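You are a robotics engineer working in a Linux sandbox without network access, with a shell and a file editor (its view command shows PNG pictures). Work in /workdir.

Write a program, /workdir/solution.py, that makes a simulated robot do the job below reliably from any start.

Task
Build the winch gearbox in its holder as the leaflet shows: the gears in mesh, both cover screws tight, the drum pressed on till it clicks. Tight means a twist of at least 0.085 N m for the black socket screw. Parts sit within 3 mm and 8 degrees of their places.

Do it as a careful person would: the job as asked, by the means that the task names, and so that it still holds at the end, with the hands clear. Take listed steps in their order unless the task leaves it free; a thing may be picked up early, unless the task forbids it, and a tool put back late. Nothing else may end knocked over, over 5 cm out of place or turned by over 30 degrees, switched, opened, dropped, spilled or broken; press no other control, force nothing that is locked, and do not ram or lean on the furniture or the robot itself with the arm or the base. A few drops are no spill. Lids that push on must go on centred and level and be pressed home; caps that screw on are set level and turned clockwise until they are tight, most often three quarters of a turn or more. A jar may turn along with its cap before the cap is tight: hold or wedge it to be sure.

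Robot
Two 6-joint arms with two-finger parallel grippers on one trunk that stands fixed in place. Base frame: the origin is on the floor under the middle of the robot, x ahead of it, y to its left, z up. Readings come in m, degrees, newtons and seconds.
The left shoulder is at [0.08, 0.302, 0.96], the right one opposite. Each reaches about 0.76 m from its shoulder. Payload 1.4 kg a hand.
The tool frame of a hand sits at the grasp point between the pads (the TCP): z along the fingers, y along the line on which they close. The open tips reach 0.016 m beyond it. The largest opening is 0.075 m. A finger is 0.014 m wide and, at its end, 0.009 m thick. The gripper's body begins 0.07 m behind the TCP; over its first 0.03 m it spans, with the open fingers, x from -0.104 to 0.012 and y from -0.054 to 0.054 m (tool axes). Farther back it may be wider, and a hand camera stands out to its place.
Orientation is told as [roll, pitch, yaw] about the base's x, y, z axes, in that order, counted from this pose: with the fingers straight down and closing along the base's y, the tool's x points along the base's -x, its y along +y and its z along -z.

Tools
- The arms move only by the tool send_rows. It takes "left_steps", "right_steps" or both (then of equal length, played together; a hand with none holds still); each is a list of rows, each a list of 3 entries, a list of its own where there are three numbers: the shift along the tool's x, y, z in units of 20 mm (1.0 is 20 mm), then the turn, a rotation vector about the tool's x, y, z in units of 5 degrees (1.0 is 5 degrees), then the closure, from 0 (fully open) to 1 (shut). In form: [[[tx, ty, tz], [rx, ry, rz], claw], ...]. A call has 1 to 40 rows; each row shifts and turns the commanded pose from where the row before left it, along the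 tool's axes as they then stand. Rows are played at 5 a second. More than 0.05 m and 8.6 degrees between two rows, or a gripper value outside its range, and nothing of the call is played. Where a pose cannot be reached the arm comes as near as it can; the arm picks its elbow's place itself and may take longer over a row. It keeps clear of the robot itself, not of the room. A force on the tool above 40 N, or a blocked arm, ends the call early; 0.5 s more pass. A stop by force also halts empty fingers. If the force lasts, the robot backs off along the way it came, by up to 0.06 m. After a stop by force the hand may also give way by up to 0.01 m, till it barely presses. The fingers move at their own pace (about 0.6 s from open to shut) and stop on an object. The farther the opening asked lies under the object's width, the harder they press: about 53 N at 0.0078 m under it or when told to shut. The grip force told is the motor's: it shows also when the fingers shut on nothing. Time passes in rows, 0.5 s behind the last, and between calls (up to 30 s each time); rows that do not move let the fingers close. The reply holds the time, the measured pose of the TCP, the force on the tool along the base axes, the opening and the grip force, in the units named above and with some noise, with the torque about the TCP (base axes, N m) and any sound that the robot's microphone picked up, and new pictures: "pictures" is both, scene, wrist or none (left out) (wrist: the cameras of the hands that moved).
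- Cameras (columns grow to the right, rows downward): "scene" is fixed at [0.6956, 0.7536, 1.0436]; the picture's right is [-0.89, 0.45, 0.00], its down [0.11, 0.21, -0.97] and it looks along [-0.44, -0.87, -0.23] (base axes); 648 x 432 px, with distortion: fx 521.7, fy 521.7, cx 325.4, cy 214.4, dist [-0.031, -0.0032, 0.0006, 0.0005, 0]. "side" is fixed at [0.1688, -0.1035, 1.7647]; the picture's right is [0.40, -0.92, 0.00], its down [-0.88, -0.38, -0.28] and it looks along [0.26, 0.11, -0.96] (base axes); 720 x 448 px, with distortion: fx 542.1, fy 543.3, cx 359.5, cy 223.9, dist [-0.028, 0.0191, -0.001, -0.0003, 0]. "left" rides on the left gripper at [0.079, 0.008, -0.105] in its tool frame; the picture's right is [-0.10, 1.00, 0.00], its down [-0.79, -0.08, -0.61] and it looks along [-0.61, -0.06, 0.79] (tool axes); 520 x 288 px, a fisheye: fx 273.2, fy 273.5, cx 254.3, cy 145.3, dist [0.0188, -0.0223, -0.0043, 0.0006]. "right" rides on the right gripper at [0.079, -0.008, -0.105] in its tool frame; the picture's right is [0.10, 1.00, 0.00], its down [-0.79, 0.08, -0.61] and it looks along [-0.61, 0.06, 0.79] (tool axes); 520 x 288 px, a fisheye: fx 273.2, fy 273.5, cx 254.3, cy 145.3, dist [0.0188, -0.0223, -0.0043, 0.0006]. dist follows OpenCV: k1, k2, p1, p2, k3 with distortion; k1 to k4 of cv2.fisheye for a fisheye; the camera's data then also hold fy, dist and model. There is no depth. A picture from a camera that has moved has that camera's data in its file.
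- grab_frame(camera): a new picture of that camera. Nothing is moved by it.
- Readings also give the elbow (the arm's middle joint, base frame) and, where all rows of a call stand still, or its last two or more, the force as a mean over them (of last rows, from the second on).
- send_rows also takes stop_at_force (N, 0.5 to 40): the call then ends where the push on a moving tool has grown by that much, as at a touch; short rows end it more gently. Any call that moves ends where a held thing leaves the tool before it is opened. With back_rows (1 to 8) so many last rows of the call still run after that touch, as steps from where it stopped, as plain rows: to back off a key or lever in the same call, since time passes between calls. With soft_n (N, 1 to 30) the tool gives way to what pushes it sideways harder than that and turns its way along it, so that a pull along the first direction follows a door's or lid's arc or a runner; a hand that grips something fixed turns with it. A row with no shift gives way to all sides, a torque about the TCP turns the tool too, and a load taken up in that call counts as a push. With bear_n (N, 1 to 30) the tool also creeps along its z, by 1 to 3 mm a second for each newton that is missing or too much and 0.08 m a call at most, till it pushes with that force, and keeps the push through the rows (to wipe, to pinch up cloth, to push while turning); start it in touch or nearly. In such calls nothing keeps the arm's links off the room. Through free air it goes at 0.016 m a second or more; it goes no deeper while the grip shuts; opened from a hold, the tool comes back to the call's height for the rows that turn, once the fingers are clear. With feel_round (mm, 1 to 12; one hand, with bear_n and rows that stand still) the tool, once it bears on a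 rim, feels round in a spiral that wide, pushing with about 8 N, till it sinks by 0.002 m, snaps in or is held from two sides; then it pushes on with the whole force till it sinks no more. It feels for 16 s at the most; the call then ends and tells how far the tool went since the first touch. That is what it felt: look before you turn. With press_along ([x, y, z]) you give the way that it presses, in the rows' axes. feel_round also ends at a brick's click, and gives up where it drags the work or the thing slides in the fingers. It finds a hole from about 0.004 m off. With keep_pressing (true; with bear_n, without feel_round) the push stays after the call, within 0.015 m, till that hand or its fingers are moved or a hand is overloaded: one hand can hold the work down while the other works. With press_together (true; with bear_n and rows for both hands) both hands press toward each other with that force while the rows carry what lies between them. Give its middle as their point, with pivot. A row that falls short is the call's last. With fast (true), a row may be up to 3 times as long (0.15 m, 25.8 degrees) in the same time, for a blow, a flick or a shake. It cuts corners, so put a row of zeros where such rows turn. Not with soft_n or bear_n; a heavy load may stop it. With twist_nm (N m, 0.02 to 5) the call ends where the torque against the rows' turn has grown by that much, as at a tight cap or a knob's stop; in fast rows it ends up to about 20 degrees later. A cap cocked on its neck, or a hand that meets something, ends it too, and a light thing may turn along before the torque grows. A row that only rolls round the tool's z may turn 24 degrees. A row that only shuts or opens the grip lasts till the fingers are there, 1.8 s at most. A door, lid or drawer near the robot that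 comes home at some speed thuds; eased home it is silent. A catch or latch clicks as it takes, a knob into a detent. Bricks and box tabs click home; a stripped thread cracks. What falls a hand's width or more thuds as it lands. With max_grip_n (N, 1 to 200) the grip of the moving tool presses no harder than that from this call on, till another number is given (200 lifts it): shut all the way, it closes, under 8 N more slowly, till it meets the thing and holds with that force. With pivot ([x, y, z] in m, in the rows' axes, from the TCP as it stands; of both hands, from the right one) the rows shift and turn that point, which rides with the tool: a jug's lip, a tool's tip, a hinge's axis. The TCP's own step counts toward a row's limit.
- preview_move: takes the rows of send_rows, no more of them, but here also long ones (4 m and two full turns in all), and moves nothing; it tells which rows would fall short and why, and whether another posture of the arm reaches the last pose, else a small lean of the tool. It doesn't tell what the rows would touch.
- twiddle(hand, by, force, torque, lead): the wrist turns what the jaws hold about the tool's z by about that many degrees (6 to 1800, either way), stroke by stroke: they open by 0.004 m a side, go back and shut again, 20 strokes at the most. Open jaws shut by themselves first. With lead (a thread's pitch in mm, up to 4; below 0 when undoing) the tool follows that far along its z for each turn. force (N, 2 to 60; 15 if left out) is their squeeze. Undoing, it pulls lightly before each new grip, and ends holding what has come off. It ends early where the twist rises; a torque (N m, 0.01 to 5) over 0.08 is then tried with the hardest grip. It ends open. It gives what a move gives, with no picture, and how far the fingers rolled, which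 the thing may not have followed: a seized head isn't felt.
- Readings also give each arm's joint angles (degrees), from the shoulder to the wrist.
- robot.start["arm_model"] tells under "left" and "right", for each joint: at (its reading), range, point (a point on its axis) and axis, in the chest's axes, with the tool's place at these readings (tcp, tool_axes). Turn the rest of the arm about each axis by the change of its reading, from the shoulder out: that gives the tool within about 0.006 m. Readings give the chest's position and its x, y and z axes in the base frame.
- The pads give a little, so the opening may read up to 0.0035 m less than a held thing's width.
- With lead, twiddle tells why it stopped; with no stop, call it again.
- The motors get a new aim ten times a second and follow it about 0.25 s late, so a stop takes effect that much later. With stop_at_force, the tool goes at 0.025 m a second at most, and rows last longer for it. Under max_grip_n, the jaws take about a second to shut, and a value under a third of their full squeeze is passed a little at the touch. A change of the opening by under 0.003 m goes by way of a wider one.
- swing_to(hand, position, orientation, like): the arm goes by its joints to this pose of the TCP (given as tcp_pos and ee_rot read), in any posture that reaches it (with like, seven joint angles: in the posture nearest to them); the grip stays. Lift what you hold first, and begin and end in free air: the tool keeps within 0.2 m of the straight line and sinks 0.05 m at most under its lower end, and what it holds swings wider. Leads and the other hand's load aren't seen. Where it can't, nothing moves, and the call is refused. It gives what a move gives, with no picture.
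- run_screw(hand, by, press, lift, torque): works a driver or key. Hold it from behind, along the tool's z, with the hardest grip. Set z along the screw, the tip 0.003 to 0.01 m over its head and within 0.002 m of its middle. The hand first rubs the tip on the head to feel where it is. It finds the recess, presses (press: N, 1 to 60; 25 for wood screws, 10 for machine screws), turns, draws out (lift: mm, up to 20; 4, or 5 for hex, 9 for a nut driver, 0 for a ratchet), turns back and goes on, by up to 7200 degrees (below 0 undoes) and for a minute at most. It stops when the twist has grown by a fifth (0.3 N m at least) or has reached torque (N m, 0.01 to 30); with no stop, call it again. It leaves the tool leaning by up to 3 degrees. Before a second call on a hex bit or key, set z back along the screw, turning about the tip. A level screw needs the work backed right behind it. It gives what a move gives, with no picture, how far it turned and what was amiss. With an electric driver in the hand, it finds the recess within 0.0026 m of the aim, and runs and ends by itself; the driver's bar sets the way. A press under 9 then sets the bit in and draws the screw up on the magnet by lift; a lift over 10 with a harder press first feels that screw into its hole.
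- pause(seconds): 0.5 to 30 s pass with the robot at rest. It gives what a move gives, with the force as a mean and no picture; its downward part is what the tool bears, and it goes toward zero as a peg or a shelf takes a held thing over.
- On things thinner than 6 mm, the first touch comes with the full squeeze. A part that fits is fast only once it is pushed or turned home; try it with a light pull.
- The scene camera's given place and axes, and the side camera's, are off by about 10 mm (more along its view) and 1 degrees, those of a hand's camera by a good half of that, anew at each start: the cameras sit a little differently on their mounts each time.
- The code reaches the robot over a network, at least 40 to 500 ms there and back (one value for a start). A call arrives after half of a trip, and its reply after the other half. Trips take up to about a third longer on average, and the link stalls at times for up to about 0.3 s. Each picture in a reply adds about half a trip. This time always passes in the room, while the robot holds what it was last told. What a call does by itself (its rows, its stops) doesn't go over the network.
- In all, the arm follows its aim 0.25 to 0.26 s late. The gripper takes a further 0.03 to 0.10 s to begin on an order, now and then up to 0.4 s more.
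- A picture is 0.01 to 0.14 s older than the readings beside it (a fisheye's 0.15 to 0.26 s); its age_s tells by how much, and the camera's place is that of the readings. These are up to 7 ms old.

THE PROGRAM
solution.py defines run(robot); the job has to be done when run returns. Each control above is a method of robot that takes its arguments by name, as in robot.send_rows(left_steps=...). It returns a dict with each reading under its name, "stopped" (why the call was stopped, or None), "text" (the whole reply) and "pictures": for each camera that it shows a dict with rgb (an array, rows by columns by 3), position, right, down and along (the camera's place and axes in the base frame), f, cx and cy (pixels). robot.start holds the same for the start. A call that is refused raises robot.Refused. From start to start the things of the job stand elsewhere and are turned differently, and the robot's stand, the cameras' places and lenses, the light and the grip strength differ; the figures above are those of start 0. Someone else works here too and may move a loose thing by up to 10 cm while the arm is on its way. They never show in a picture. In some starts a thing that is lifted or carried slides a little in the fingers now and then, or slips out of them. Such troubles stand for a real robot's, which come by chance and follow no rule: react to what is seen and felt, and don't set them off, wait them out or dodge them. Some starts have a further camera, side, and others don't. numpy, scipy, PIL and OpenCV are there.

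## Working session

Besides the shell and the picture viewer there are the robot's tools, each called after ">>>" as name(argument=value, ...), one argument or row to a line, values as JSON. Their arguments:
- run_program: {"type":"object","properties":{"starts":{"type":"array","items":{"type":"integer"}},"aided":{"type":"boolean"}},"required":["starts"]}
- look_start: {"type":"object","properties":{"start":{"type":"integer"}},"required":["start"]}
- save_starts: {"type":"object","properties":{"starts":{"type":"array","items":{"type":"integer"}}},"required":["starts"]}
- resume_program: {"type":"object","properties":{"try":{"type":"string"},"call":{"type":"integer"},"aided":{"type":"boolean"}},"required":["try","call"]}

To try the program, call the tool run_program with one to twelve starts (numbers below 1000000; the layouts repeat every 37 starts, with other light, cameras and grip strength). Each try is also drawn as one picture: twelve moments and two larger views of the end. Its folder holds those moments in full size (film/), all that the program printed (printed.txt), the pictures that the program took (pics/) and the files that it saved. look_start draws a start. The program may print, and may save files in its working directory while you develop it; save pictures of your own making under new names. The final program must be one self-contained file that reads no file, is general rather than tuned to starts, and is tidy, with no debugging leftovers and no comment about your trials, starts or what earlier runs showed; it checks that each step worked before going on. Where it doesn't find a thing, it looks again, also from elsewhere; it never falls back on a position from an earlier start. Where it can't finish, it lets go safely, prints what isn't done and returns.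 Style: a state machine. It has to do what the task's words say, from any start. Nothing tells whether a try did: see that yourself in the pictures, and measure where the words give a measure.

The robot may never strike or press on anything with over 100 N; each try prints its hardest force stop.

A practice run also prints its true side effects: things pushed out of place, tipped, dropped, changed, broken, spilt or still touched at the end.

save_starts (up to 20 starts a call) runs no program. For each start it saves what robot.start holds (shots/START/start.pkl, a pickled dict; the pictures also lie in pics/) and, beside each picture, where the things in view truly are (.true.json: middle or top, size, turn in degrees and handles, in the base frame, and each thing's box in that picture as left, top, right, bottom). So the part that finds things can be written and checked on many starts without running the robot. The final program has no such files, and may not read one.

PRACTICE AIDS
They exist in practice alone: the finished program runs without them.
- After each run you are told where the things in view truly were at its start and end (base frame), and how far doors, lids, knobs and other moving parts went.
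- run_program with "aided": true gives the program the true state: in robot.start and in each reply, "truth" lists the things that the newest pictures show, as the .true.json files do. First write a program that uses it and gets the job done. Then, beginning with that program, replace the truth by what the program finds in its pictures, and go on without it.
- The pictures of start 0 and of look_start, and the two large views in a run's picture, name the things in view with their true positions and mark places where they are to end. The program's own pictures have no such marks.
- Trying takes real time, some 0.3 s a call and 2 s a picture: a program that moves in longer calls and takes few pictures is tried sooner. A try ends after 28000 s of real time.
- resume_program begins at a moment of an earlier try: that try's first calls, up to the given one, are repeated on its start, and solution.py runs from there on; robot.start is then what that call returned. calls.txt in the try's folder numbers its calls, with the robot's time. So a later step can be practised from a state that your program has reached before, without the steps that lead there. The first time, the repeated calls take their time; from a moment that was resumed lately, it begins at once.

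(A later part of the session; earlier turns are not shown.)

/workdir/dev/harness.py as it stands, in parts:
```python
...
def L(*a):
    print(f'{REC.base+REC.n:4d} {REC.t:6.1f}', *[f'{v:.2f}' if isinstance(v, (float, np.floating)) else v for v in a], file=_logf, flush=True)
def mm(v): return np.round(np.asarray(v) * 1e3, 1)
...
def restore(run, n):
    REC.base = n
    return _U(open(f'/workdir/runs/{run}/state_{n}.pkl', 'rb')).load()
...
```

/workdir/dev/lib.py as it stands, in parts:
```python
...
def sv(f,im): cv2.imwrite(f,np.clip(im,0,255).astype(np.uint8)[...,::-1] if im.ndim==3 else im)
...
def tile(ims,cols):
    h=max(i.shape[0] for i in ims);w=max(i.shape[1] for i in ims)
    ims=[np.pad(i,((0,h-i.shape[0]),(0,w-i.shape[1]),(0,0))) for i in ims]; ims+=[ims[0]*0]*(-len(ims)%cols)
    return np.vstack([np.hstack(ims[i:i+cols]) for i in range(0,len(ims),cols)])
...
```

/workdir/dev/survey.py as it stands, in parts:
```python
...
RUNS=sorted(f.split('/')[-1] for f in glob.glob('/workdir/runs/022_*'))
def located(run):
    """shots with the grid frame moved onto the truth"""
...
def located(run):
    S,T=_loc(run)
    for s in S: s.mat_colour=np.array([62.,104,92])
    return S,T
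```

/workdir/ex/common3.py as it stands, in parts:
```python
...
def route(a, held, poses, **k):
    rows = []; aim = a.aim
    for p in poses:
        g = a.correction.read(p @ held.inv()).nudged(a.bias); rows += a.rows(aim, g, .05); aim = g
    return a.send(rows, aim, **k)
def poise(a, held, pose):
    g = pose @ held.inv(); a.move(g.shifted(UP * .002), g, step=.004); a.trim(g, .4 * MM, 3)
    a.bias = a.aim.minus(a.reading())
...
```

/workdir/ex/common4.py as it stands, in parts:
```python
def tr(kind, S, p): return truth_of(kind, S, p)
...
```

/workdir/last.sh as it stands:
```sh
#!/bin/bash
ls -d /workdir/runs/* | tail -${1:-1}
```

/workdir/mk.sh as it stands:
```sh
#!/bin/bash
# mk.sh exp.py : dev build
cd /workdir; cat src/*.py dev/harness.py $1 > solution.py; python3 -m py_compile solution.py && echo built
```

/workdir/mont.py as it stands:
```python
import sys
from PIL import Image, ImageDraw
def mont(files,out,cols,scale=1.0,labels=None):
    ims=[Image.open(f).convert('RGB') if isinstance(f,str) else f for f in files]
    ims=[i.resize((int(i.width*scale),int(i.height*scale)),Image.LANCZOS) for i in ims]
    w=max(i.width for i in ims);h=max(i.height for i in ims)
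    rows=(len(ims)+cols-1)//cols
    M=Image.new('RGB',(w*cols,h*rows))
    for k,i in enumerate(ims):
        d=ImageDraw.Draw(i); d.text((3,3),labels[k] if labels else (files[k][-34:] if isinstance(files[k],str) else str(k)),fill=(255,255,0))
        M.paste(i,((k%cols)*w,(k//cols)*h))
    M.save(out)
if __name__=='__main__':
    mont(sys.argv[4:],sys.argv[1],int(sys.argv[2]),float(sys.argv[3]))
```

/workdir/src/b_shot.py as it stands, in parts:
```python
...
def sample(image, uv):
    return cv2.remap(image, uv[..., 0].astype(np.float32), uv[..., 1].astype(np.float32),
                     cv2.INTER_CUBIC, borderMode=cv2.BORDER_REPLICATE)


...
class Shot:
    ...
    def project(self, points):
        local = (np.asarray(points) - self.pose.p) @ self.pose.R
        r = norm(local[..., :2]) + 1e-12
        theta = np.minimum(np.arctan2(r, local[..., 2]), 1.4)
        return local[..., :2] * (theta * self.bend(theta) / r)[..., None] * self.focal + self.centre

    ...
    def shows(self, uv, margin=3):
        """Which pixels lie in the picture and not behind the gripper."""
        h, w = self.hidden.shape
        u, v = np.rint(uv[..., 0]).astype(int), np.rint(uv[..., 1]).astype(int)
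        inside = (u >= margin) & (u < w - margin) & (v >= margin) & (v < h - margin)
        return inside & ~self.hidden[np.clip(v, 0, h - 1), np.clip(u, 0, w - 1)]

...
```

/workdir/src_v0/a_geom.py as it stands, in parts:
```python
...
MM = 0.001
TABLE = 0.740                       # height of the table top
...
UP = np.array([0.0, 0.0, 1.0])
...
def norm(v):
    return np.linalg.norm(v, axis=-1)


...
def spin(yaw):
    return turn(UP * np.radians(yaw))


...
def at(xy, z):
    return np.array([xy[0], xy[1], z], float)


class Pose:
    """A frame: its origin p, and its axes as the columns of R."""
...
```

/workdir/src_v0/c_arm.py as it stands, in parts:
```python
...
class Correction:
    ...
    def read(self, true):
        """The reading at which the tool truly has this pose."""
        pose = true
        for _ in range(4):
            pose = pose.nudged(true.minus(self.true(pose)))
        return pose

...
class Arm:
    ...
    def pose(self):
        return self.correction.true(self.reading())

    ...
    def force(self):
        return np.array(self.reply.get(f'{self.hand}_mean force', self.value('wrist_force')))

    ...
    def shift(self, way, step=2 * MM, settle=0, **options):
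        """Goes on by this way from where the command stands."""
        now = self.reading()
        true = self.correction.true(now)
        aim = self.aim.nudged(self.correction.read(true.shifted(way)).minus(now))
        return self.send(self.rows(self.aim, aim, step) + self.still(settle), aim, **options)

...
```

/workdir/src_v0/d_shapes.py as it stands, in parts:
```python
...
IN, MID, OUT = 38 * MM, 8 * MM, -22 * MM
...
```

```bash
cd /workdir; cat runs/023_start0/log.txt | grep -v STOP | cut -c1-200; cd runs/023_start0; python3 ../../mont.py /tmp/a.png 6 0.6 $(ls my_*.png | tail -18)
```

```text
 184    0.0 plan orange gear (np.float64(6.987637587817414), 'right', 40, 65, 25, 12, 12)
 192  321.5 orange gear at [557.   40.2 740. ] 0.41 True tool off [-0.2 -0.1  0.1 -0.1 -0.1 -3. ]
 193  323.8 gripped [554.   32.5 765. ] lag [ 1.7 -2.5 -3.7] F [ 4.9   2.14 -0.35] T [-0.07, 0.03, -0.01] w 15.60 53.00
 195  325.5 held lifted 0.42 moved [ 0.  -0.8 -0.  -0.1 -0.1 -1. ] part [556.7  40.  768.5] axis [-0.5 -0.8] True
 197  332.1 staged [393.8  85.9 765.1] lag [0. 0. 0.] F [0.4 2.6 0.4] T [-0.03, 0.01, 0.01] w 15.60 53.20
 199  335.5 plan orange gear (np.float64(10.115554848905287), 'left', 5, -140, -90, 5, 3)
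 206  351.4 moved
 206  351.4 plan orange gear (np.float64(11.394994776266309), 'left', 5, -145, -90, 5, 3)
 211  358.9 orange gear at [400.5  91.3 740. ] 0.28 True tool off [ 0.  -0.1 -0.   1.   1.4  0.1]
 212  361.2 gripped [401.1  91.3 767.1] lag [ 1.  -0.4  0.9] F [-0.46  0.22  2.68] T [-0.1, 0.0, 0.02] w 15.70 52.30
 214  362.9 held lifted 0.28 moved [-0.1  0.6  0.   0.3  0.  -1.4] part [400.2  93.3 767.7] axis [-0.6 -0.4] True
 216  367.0 held  0.37 moved [-0.1 -0.8  0.   0.3  0.1 -0.9] part [320.8  69.9 804.3] axis [-0.3  0.7] True
 217  367.0 case [320.7  60.6 740. ] 0.54
 217  367.0 shaft top [-0.3  0.2 50.5] 0.14
 217  367.0 == checkpoint hover orange gear
 219  375.7    down [-0.6  0.2  2.9] [ 0.2 -0.3  1.7] ([0.33, 0.059, 0.771], 1, 15.0) ([0.33, 0.059, 0.771], 1, 15.0) True
 219  375.7 == checkpoint down orange gear
 220  375.7 held down 0.32 moved [-0.   0.4  0.   0.9  0.  -1. ] part [320.7  72.2 765. ] axis [ 0.1 -0.5] True
 223  379.8 seated orange gear [320.8  68.7 761.8] [ 0.7 -1.6] 0.29
 223  379.8    end [ 0.2  3.5 31.1] [ 1.1  0.8 -1.1] ([0.33, 0.06, 0.771], 0, 15.0) ([0.33, 0.06, 0.771], 0, 15.0) False
 223  379.8 == checkpoint orange gear
 223  379.8 plan pinion (np.float64(14.052832128532248), 'left', 10, -15, -90, 12, 1)
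 229  389.7 pinion at [415.9 160.7 740. ] 0.39 True tool off [ 0.   0.1  0.1  0.   1.6 -0.9]
 230  392.3 gripped [415.6 161.5 766.5] lag [0.6 0.2 0.8] F [ 1.21 -0.43  0.47] T [-0.04, 0.02, -0.03] w 9.00 53.10
 232  394.1 held lifted 0.39 moved [-0.  -1.2  0.   0.7  0.   0.5] part [414.6 163.3 766.4] axis [-1.1  0.2] True
 234  398.8 held  0.34 moved [ 0.   0.1 -0.   0.2  0.   0.2] part [321.  101.1 802.7] axis [-0.6 -0.4] True
 235  398.8 case [320.7  60.7 740. ] 0.61
 235  398.8 shaft top [ 0.8  0.8 50.5] 0.24
 235  398.8 == checkpoint hover pinion
 240  410.1    down [1.3 1.3 8.1] [ 0.1 -0.9  2.4] ([0.332, 0.09, 0.779], 1, -154.0) ([0.33, 0.06, 0.771], 0, 15.0) True
 240  410.1 == checkpoint down pinion
 246  418.5    peck [ 0.7 -0.4  7.8] [-0.7  0.4  2.8] ([0.331, 0.088, 0.779], 1, -144.0) ([0.33, 0.06, 0.771], 1, 15.0) True
 252  426.7    peck [ 0.9 -0.9  7.9] [0.8 0.  1.6] ([0.332, 0.088, 0.779], 1, -136.0) ([0.33, 0.059, 0.771], 0, 15.0) True
 257  433.9    peck [-0.1 -0.2  7.7] [0.1 0.1 1.8] ([0.331, 0.088, 0.779], 1, -127.0) ([0.33, 0.059, 0.771], 0, 15.0) True
 263  442.5    peck [-0.1 -0.   7.4] [-0.5  0.   2. ] ([0.331, 0.088, 0.779], 1, -118.0) ([0.33, 0.06, 0.771], 4, 15.0) True
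 267  448.7    peck [ 0.2 -0.2  7.3] [-0.5  0.6  2.3] ([0.331, 0.088, 0.779], 1, -109.0) ([0.33, 0.059, 0.771], 0, 15.0) True
 273  456.5    peck [0.3 0.4 9.2] [-0.1 -0.2  2.1] ([0.332, 0.089, 0.781], 1, -100.0) ([0.33, 0.059, 0.771], 0, 15.0) True
 274  456.5 held down 0.34 moved [-0.   0.7  0.   0.   0.   0.1] part [321.  100.3 770.7] axis [ 0.2 -0.7] True
 277  460.4 seated pinion [320.8  98.7 761.2] [ 0.3 -0.5] 0.41
 277  460.4    end [-1.1  0.  36.7] [-0.3 -0.3 -3. ] ([0.331, 0.089, 0.771], 0, -80.0) ([0.33, 0.059, 0.771], 0, 15.0) False
 277  460.4 == checkpoint pinion
 277  460.4 plan blue gear (np.float64(4.970447022796553), 'left', 10, -40, -70, 8, 12)
 282  468.8 blue gear at [400.2  18.1 740. ] 0.30 True tool off [ 0.1 -0.2  0.4  1.5  2.9  0.3]
 283  471.6 gripped [400.7  19.5 758.8] lag [-0.2  0.3  0.6] F [-1.1   1.3   1.89] T [-0.02, 0.04, -0.04] w 46.30 53.10
 285  473.4 held lifted 0.35 moved [ 0.  -0.1 -0.  -0.1  0.  -0.5] part [401.3  20.6 765.4] axis [-0.  -0.1] True
 287  476.8 held  0.42 moved [-0.  -0.3  0.   0.1  0.  -0.4] part [320.6  40.7 818.2] axis [-0.6 -0.2] True
 288  476.8 case [320.7  60.5 740. ] 0.31
 288  476.8 shaft top [-0.4 -0.  65.5] 0.53
 288  476.8 == checkpoint hover blue gear
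 293  488.6    down [ 0.  0. 11.] [ 0.2 -1.   2. ] ([0.33, 0.029, 0.784], 1, 155.0) ([0.33, 0.059, 0.771], 0, 15.0) True
 293  488.6 == checkpoint down blue gear
 298  495.2    peck [ 0.6 -0.2 11. ] [ 0.9 -1.8  3.1] ([0.331, 0.029, 0.784], 1, 158.0) ([0.33, 0.059, 0.771], 0, 15.0) True
 301  500.8    peck [-0.4 -0.4  1.3] [ 2.7 -1.6  2.5] ([0.33, 0.029, 0.774], 1, 161.0) ([0.33, 0.059, 0.771], 1, 15.0) True
 302  500.8 held down 0.27 moved [ 0.  -0.4 -0.   1.3  0.1  0.8] part [319.7  40.8 769.9] axis [-0.   0.2] True
 305  504.8 seated blue gear [320.8  38.7 768.6] [0.4 0.7] 0.24
 305  504.8    end [-1.  1. 27.] [ 0.9  0.  -1.7] ([0.33, 0.028, 0.773], 7, 161.0) ([0.33, 0.059, 0.771], 0, 15.0) False
 305  504.8 == checkpoint blue gear
```

View /tmp/a.png

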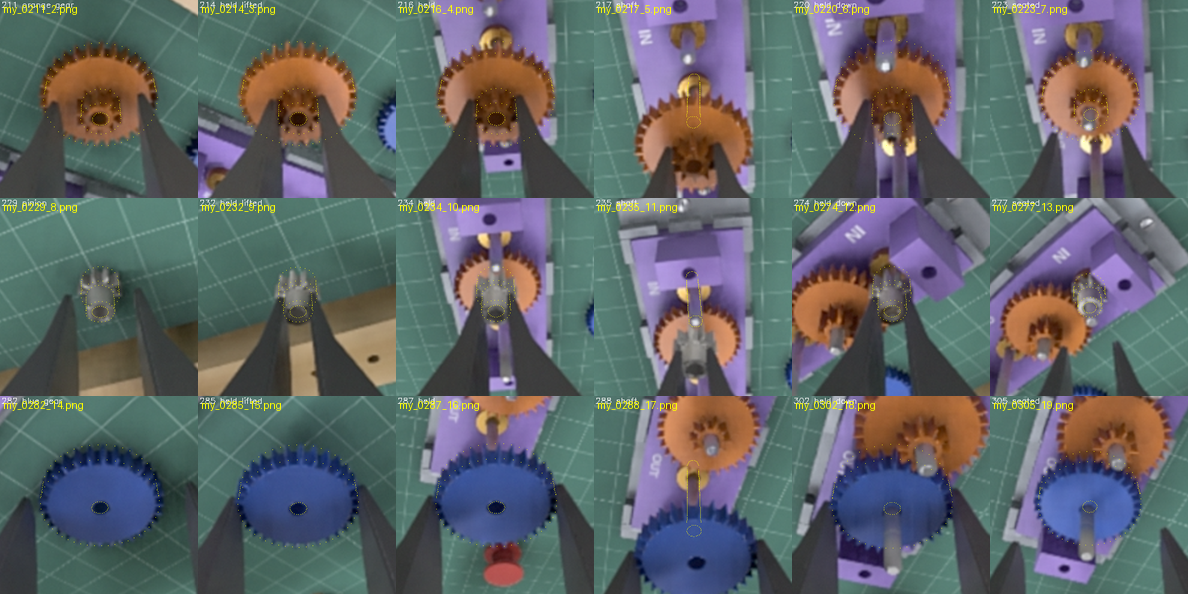

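```bash
cd /workdir; grep -E "checkpoint|spacer" runs/021_start0/log.txt | cut -c1-170 | head -20; sed -n '165,186p' runs/023_start0/calls.txt | cut -c1-150
cat > ex/e15.py <<'EOF'
def dev_main(robot):
    S = restore('023_start0', 240); a, held, E, R = S['held']; kind = 'pinion'; seat = 761.5
    P = lambda z, d=0: S['case'] @ np.array([0, IN + d * MM, z * MM - TABLE])
    st = lambda n: L('  ', n, mm((a.pose @ held).p - P(seat)), a.force.round(1), tr(kind, S, P(seat)), tr('orange', S, P(seat)))
    a.shift(UP * .003)
    for d in (0, 1.2):
        poise(a, held, Pose(P(seat + 11, d), R)); L('offset', d)
        for k in range(-6, 6):
            G = lambda z: Pose(P(seat + z, d), spin(3 * k) @ R)
            route(a, held, [G(11.5), G(11), G(9.5), G(8), G(6.5), G(6.5)]); st(3 * k)
    for d, z in ((0, 7), (1.2, 7), (0, 5.5)):
        route(a, held, [Pose(P(seat + 11.5, d), spin(-15) @ R)]); poise(a, held, Pose(P(seat + 11, d), spin(-15) @ R)); L('twist', d, z)
        for k in range(-3, 6): route(a, held, [Pose(P(seat + z, d), spin(5 * k - j) @ R) for j in (2.5, 0)]); st(5 * k)
        a.shift(UP * .005)
EOF
./mk.sh "ex/common.py ex/common2.py ex/common3.py ex/common4.py ex/e15.py"
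```

```text
 119  200.5 == checkpoint short shaft
 130  220.1 == checkpoint hover short shaft
 141  236.9 == checkpoint short shaft
 154  258.6 == checkpoint hover long shaft
 165  275.2 == checkpoint long shaft
 165  275.2 plan spacer (np.float64(11.233028190865099), 'left', 25, -55, -70, 5, 2)
 170  285.1 spacer at [565.8 116.5 740. ] 0.52 True tool off [ 0.1 -0.   0.2 -0.6  1.7 -0.4]
 176  293.5 == checkpoint hover spacer
 184  310.2 seated spacer [320.6  38.5 761.3] [0.6 0.5] 0.40
 184  310.2 == checkpoint spacer
 198  334.7 == checkpoint hover orange gear
 214  365.0 == checkpoint orange gear
 226  388.0 == checkpoint hover pinion
 239  410.9 == checkpoint pinion
 252  432.8 == checkpoint hover blue gear
 263  452.2 == checkpoint blue gear
165 273.2 s grab_frame
166 279.4 s send_rows
167 279.7 s grab_frame
168 281.5 s send_rows
169 282.6 s send_rows
170 283.0 s grab_frame
171 284.8 s send_rows
172 286.6 s send_rows
173 286.8 s grab_frame
174 290.9 s send_rows
175 291.3 s grab_frame
176 292.0 s grab_frame
177 294.1 s send_rows
178 295.6 s send_rows
179 298.2 s send_rows
180 301.5 s send_rows
181 301.7 s grab_frame
182 303.5 s send_rows
183 305.3 s send_rows
184 305.6 s grab_frame
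185 310.8 s send_rows
186 315.9 s send_rows
built
```

>>> resume_program(
  try="runs/023_start0",
  call=240,
  aided=true,
)

```text
start 0: the program ran to its end; ended at 534 s after 78 calls; force stops 0; side effects: none; picture: runs/024_start0/film.png
truly, at the start (base frame, m): bronze bush middle [0.326, 0.185, 0.747], turned 90.0 degrees; short steel shaft middle [0.49, 0.239, 0.769], turned -90.0 degrees; bronze bush middle [0.232, 0.001, 0.747], turned -10.0 degrees; short steel shaft middle [0.49, 0.205, 0.769], turned -90.0 degrees; bronze bush middle [0.537, 0.311, 0.747], turned 48.0 degrees; long steel shaft middle [0.49, 0.171, 0.777], turned -90.0 degrees; black spacer middle [0.575, 0.107, 0.744], turned 117.0 degrees; orange double gear middle [0.568, 0.03, 0.749], turned 2.0 degrees; white pinion middle [0.426, 0.151, 0.749], turned -76.0 degrees; blue output gear middle [0.411, 0.008, 0.744], turned -174.0 degrees; clear gearbox cover middle [0.51, -0.115, 0.753], turned -111.0 degrees; black socket screw middle [0.585, 0.181, 0.748], turned -102.0 degrees; black socket screw middle [0.565, 0.271, 0.748], turned -16.0 degrees; red winch drum middle [0.371, -0.098, 0.751], turned -134.0 degrees; address label middle [0.446, 0.44, 0.815], turned -90.0 degrees; label feeder middle [0.491, 0.44, 0.777], turned -90.0 degrees
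truly, at the end (base frame, m): bronze bush middle [0.333, 0.086, 0.761], turned 22.0 degrees; short steel shaft middle [0.336, 0.083, 0.765], turned -170.0 degrees; bronze bush middle [0.33, 0.058, 0.755], turned -22.0 degrees; short steel shaft middle [0.33, 0.058, 0.769], turned -131.0 degrees; bronze bush middle [0.33, 0.029, 0.755], turned -38.0 degrees; long steel shaft middle [0.329, 0.028, 0.777], turned -118.0 degrees; black spacer middle [0.575, 0.107, 0.744], turned 117.0 degrees; orange double gear middle [0.249, 0.086, 0.749], turned -154.0 degrees; white pinion middle [0.426, 0.151, 0.749], turned -76.0 degrees; blue output gear middle [0.411, 0.008, 0.744], turned -174.0 degrees; clear gearbox cover middle [0.51, -0.115, 0.753], turned -111.0 degrees; black socket screw middle [0.585, 0.181, 0.748], turned -102.0 degrees; black socket screw middle [0.565, 0.271, 0.748], turned -16.0 degrees; red winch drum middle [0.371, -0.098, 0.751], turned -134.0 degrees; purple gearbox case middle [0.329, 0.05, 0.763], turned -90.0 degrees; red-handled hex key middle [0.49, 0.07, 0.789], turned -90.0 degrees
```

```bash
cd /workdir; cat $(./last.sh)/log.txt | grep -v STOP | cut -c1-200
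```

```text
 245  412.3 offset 0
 246  414.9    -18 [16.3 -3.5  6.6] [ 2.3  1.5 22.3] ([0.426, 0.151, 0.749], 0, -76.0) ([0.249, 0.086, 0.749], 0, -154.0)
 247  417.6    -15 [18.9 -4.8  8.6] [-2.   0.9  3.1] ([0.426, 0.151, 0.749], 0, -76.0) ([0.249, 0.086, 0.749], 0, -154.0)
 248  419.9    -12 [19.2 -5.7  8.4] [ 1.7 -1.   1.6] ([0.426, 0.151, 0.749], 0, -76.0) ([0.249, 0.086, 0.749], 0, -154.0)
 249  422.0    -9 [18.  -5.3  8.1] [-0.3  0.5  2.2] ([0.426, 0.151, 0.749], 0, -76.0) ([0.249, 0.086, 0.749], 0, -154.0)
 250  424.1    -6 [16.4 -4.4  8.6] [-0.3 -0.1  2.4] ([0.426, 0.151, 0.749], 0, -76.0) ([0.249, 0.086, 0.749], 0, -154.0)
 251  426.3    -3 [16.8 -4.5  8.2] [-1.5  1.4  3.8] ([0.426, 0.151, 0.749], 0, -76.0) ([0.249, 0.086, 0.749], 0, -154.0)
 252  428.5    0 [16.7 -5.6  8.4] [-0.5  0.4  3.3] ([0.426, 0.151, 0.749], 0, -76.0) ([0.249, 0.086, 0.749], 0, -154.0)
 253  430.7    3 [17.  -5.3  7.9] [-0.1 -1.1  4.3] ([0.426, 0.151, 0.749], 0, -76.0) ([0.249, 0.086, 0.749], 0, -154.0)
 254  432.8    6 [16.1 -5.5  8. ] [-0.1 -0.3  2.7] ([0.426, 0.151, 0.749], 0, -76.0) ([0.249, 0.086, 0.749], 0, -154.0)
 255  435.0    9 [15.9 -4.6  7.6] [ 0.3 -0.2  1.8] ([0.426, 0.151, 0.749], 0, -76.0) ([0.249, 0.086, 0.749], 0, -154.0)
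 256  437.2    12 [15.1 -5.1  7.9] [-1.7  1.8  1.7] ([0.426, 0.151, 0.749], 0, -76.0) ([0.249, 0.086, 0.749], 0, -154.0)
 257  439.4    15 [15.5 -5.3  7.7] [ 1.1 -0.4  1.6] ([0.426, 0.151, 0.749], 0, -76.0) ([0.249, 0.086, 0.749], 0, -154.0)
 261  445.3 offset 1.20
 262  447.9    -18 [-0.3  2.2  7.2] [-0.4  0.2  1. ] ([0.426, 0.151, 0.749], 0, -76.0) ([0.249, 0.086, 0.749], 0, -154.0)
 263  450.0    -15 [-1.2  1.5  6.4] [-1.7  1.8  0.8] ([0.426, 0.151, 0.749], 0, -76.0) ([0.249, 0.086, 0.749], 0, -154.0)
 264  452.2    -12 [-1.5  1.3  6.9] [-0.9  0.7  2. ] ([0.426, 0.151, 0.749], 0, -76.0) ([0.249, 0.086, 0.749], 0, -154.0)
 265  454.4    -9 [-1.2  1.3  6.5] [-0.2 -0.7  1.5] ([0.426, 0.151, 0.749], 0, -76.0) ([0.249, 0.086, 0.749], 0, -154.0)
 266  456.6    -6 [-1.3  1.3  6.5] [0.3 0.2 1.7] ([0.426, 0.151, 0.749], 0, -76.0) ([0.249, 0.086, 0.749], 0, -154.0)
 267  458.7    -3 [-1.4  1.2  6.5] [-0.8  0.3  0.8] ([0.426, 0.151, 0.749], 0, -76.0) ([0.249, 0.086, 0.749], 0, -154.0)
 268  460.9    0 [-1.4  0.9  6.6] [-0.6 -0.1  1.9] ([0.426, 0.151, 0.749], 0, -76.0) ([0.249, 0.086, 0.749], 0, -154.0)
 269  463.1    3 [-1.8  0.8  6.7] [-0.8  0.   1.7] ([0.426, 0.151, 0.749], 0, -76.0) ([0.249, 0.086, 0.749], 0, -154.0)
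 270  465.2    6 [-1.5  1.3  6.5] [-0.7 -0.2  0.7] ([0.426, 0.151, 0.749], 0, -76.0) ([0.249, 0.086, 0.749], 0, -154.0)
 271  467.4    9 [-1.9  1.3  6.6] [-1.6  2.1  1.4] ([0.426, 0.151, 0.749], 0, -76.0) ([0.249, 0.086, 0.749], 0, -154.0)
 272  469.6    12 [-1.9  1.7  6. ] [-0.8 -0.6  2. ] ([0.426, 0.151, 0.749], 0, -76.0) ([0.249, 0.086, 0.749], 0, -154.0)
 273  471.8    15 [-1.9  1.4  6.3] [-0.6  0.5  1.5] ([0.426, 0.151, 0.749], 0, -76.0) ([0.249, 0.086, 0.749], 0, -154.0)
 278  478.6 twist 0 7
 279  480.0    -15 [-0.   0.   7.6] [ 2.4 -1.6 -1.6] ([0.426, 0.151, 0.749], 0, -76.0) ([0.249, 0.086, 0.749], 0, -154.0)
 280  481.3    -10 [-0.6 -0.4  8. ] [-3.2  0.7  0. ] ([0.426, 0.151, 0.749], 0, -76.0) ([0.249, 0.086, 0.749], 0, -154.0)
 281  482.7    -5 [-1.1 -0.7  7.8] [-2.2  1.9  0.9] ([0.426, 0.151, 0.749], 0, -76.0) ([0.249, 0.086, 0.749], 0, -154.0)
 282  484.0    0 [-0.2 -0.   7.8] [-1.9  0.7  0.4] ([0.426, 0.151, 0.749], 0, -76.0) ([0.249, 0.086, 0.749], 0, -154.0)
 283  485.4    5 [-0.8 -0.7  7.3] [-2.5  1.   0.7] ([0.426, 0.151, 0.749], 0, -76.0) ([0.249, 0.086, 0.749], 0, -154.0)
 284  486.7    10 [ 0.  -1.7  8.1] [-2.5  1.8  1.1] ([0.426, 0.151, 0.749], 0, -76.0) ([0.249, 0.086, 0.749], 0, -154.0)
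 285  488.2    15 [-0.4 -1.   7.8] [-1.9  1.6 -0.3] ([0.426, 0.151, 0.749], 0, -76.0) ([0.249, 0.086, 0.749], 0, -154.0)
 286  489.5    20 [-0.7 -0.5  7.6] [-1.2  0.6  0.3] ([0.426, 0.151, 0.749], 0, -76.0) ([0.249, 0.086, 0.749], 0, -154.0)
 287  490.8    25 [-1.3 -1.2  8. ] [-2.2  2.2 -0.2] ([0.426, 0.151, 0.749], 0, -76.0) ([0.249, 0.086, 0.749], 0, -154.0)
 293  499.1 twist 1.20 7
 294  500.4    -15 [-0.4  1.1  7.6] [-2.5  1.2  1. ] ([0.426, 0.151, 0.749], 0, -76.0) ([0.249, 0.086, 0.749], 0, -154.0)
 295  501.8    -10 [-1.3  1.   7.2] [ 1.2 -0.1  1. ] ([0.426, 0.151, 0.749], 0, -76.0) ([0.249, 0.086, 0.749], 0, -154.0)
 296  503.1    -5 [-2.   1.3  7.6] [-2.1  2.3 -0.1] ([0.426, 0.151, 0.749], 0, -76.0) ([0.249, 0.086, 0.749], 0, -154.0)
 297  504.5    0 [-2.   0.9  7.6] [ 0.7 -0.3 -0.1] ([0.426, 0.151, 0.749], 0, -76.0) ([0.249, 0.086, 0.749], 0, -154.0)
 298  505.8    5 [-2.2  1.2  7.1] [-2.6  0.8  0.7] ([0.426, 0.151, 0.749], 0, -76.0) ([0.249, 0.086, 0.749], 0, -154.0)
 299  507.2    10 [-0.9  0.4  7.4] [-2.1  2.9 -0.6] ([0.426, 0.151, 0.749], 0, -76.0) ([0.249, 0.086, 0.749], 0, -154.0)
 300  508.6    15 [-1.7  0.1  7.2] [ 0.9 -0.5  1.4] ([0.426, 0.151, 0.749], 0, -76.0) ([0.249, 0.086, 0.749], 0, -154.0)
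 301  509.9    20 [-1.2  0.5  7.2] [-2.3  1.1  0.8] ([0.426, 0.151, 0.749], 0, -76.0) ([0.249, 0.086, 0.749], 0, -154.0)
 302  511.2    25 [-1.4 -0.1  7.4] [ 0.9 -0.2  0.4] ([0.426, 0.151, 0.749], 0, -76.0) ([0.249, 0.086, 0.749], 0, -154.0)
 308  519.6 twist 0 5.50
 309  521.0    -15 [-1.3 -0.3  6.8] [ 1.2 -0.2  1.6] ([0.426, 0.151, 0.749], 0, -76.0) ([0.249, 0.086, 0.749], 0, -154.0)
 310  522.4    -10 [-2.   0.3  5.6] [ 2.7 -0.7 -1.5] ([0.426, 0.151, 0.749], 0, -76.0) ([0.249, 0.086, 0.749], 0, -154.0)
 311  523.8    -5 [-3.4  0.4  5.9] [-1.1  1.7  0.8] ([0.426, 0.151, 0.749], 0, -76.0) ([0.249, 0.086, 0.749], 0, -154.0)
 312  525.2    0 [-1.7  0.5  5.6] [-2.1  2.3  0.5] ([0.426, 0.151, 0.749], 0, -76.0) ([0.249, 0.086, 0.749], 0, -154.0)
 313  526.6    5 [-2.3  0.3  5.9] [-3.6  2.2  0.9] ([0.426, 0.151, 0.749], 0, -76.0) ([0.249, 0.086, 0.749], 0, -154.0)
 314  528.0    10 [-2.8 -0.1  5.5] [ 1.1 -1.8  0.5] ([0.426, 0.151, 0.749], 0, -76.0) ([0.249, 0.086, 0.749], 0, -154.0)
 315  529.4    15 [-2.5 -1.   5.9] [ 1.6 -1.1 -0.2] ([0.426, 0.151, 0.749], 0, -76.0) ([0.249, 0.086, 0.749], 0, -154.0)
 316  530.8    20 [-2.7 -0.7  6. ] [-1.7  1.7  1.8] ([0.426, 0.151, 0.749], 0, -76.0) ([0.249, 0.086, 0.749], 0, -154.0)
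 317  532.1    25 [-2.  -0.9  5.5] [-2.3  1.9  0.5] ([0.426, 0.151, 0.749], 0, -76.0) ([0.249, 0.086, 0.749], 0, -154.0)
```

```bash
cd /workdir
cat > /tmp/c.py <<'EOF'
exec(open('/workdir/dev/survey.py').read())
ims=[]
for run in RUNS[:6]:
    S,T=located(run); t=[t for t in T if 'cover' in t['name']][0]; c=np.array(t['centre'])
    s=min([s for s in S if s.shows(s.project(c),60)] or S,key=lambda s:norm(s.pose.p-c))
    P=Pose(at(c,.756),spin(t['yaw']+90)); xs=np.arange(.045,-.045,-.3e-3); ys=np.arange(.085,-.085,-.3e-3)
    G=P@np.stack(np.broadcast_arrays(xs[:,None],ys[None],0.),-1)
    ims.append(np.clip((np.clip(sample(s.rgb,s.project(G)),0,255)/255)**.75*255,0,255).astype(np.uint8)); print(run,c,t['yaw'],norm(s.pose.p-c).round(2))
sv('/tmp/a.png',tile(ims,2))
EOF
python3 /tmp/c.py
```

```text
022_start13 [ 0.468 -0.136  0.753] -107.0 0.23
022_start17 [ 0.556 -0.279  0.753] -119.0 0.28
022_start18 [ 0.683 -0.159  0.753] -65.0 0.37
022_start21 [ 0.555 -0.129  0.753] -110.0 0.27
022_start23 [ 0.545 -0.105  0.753] -84.0 0.27
022_start25 [ 0.626 -0.081  0.753] -97.0 0.31
```

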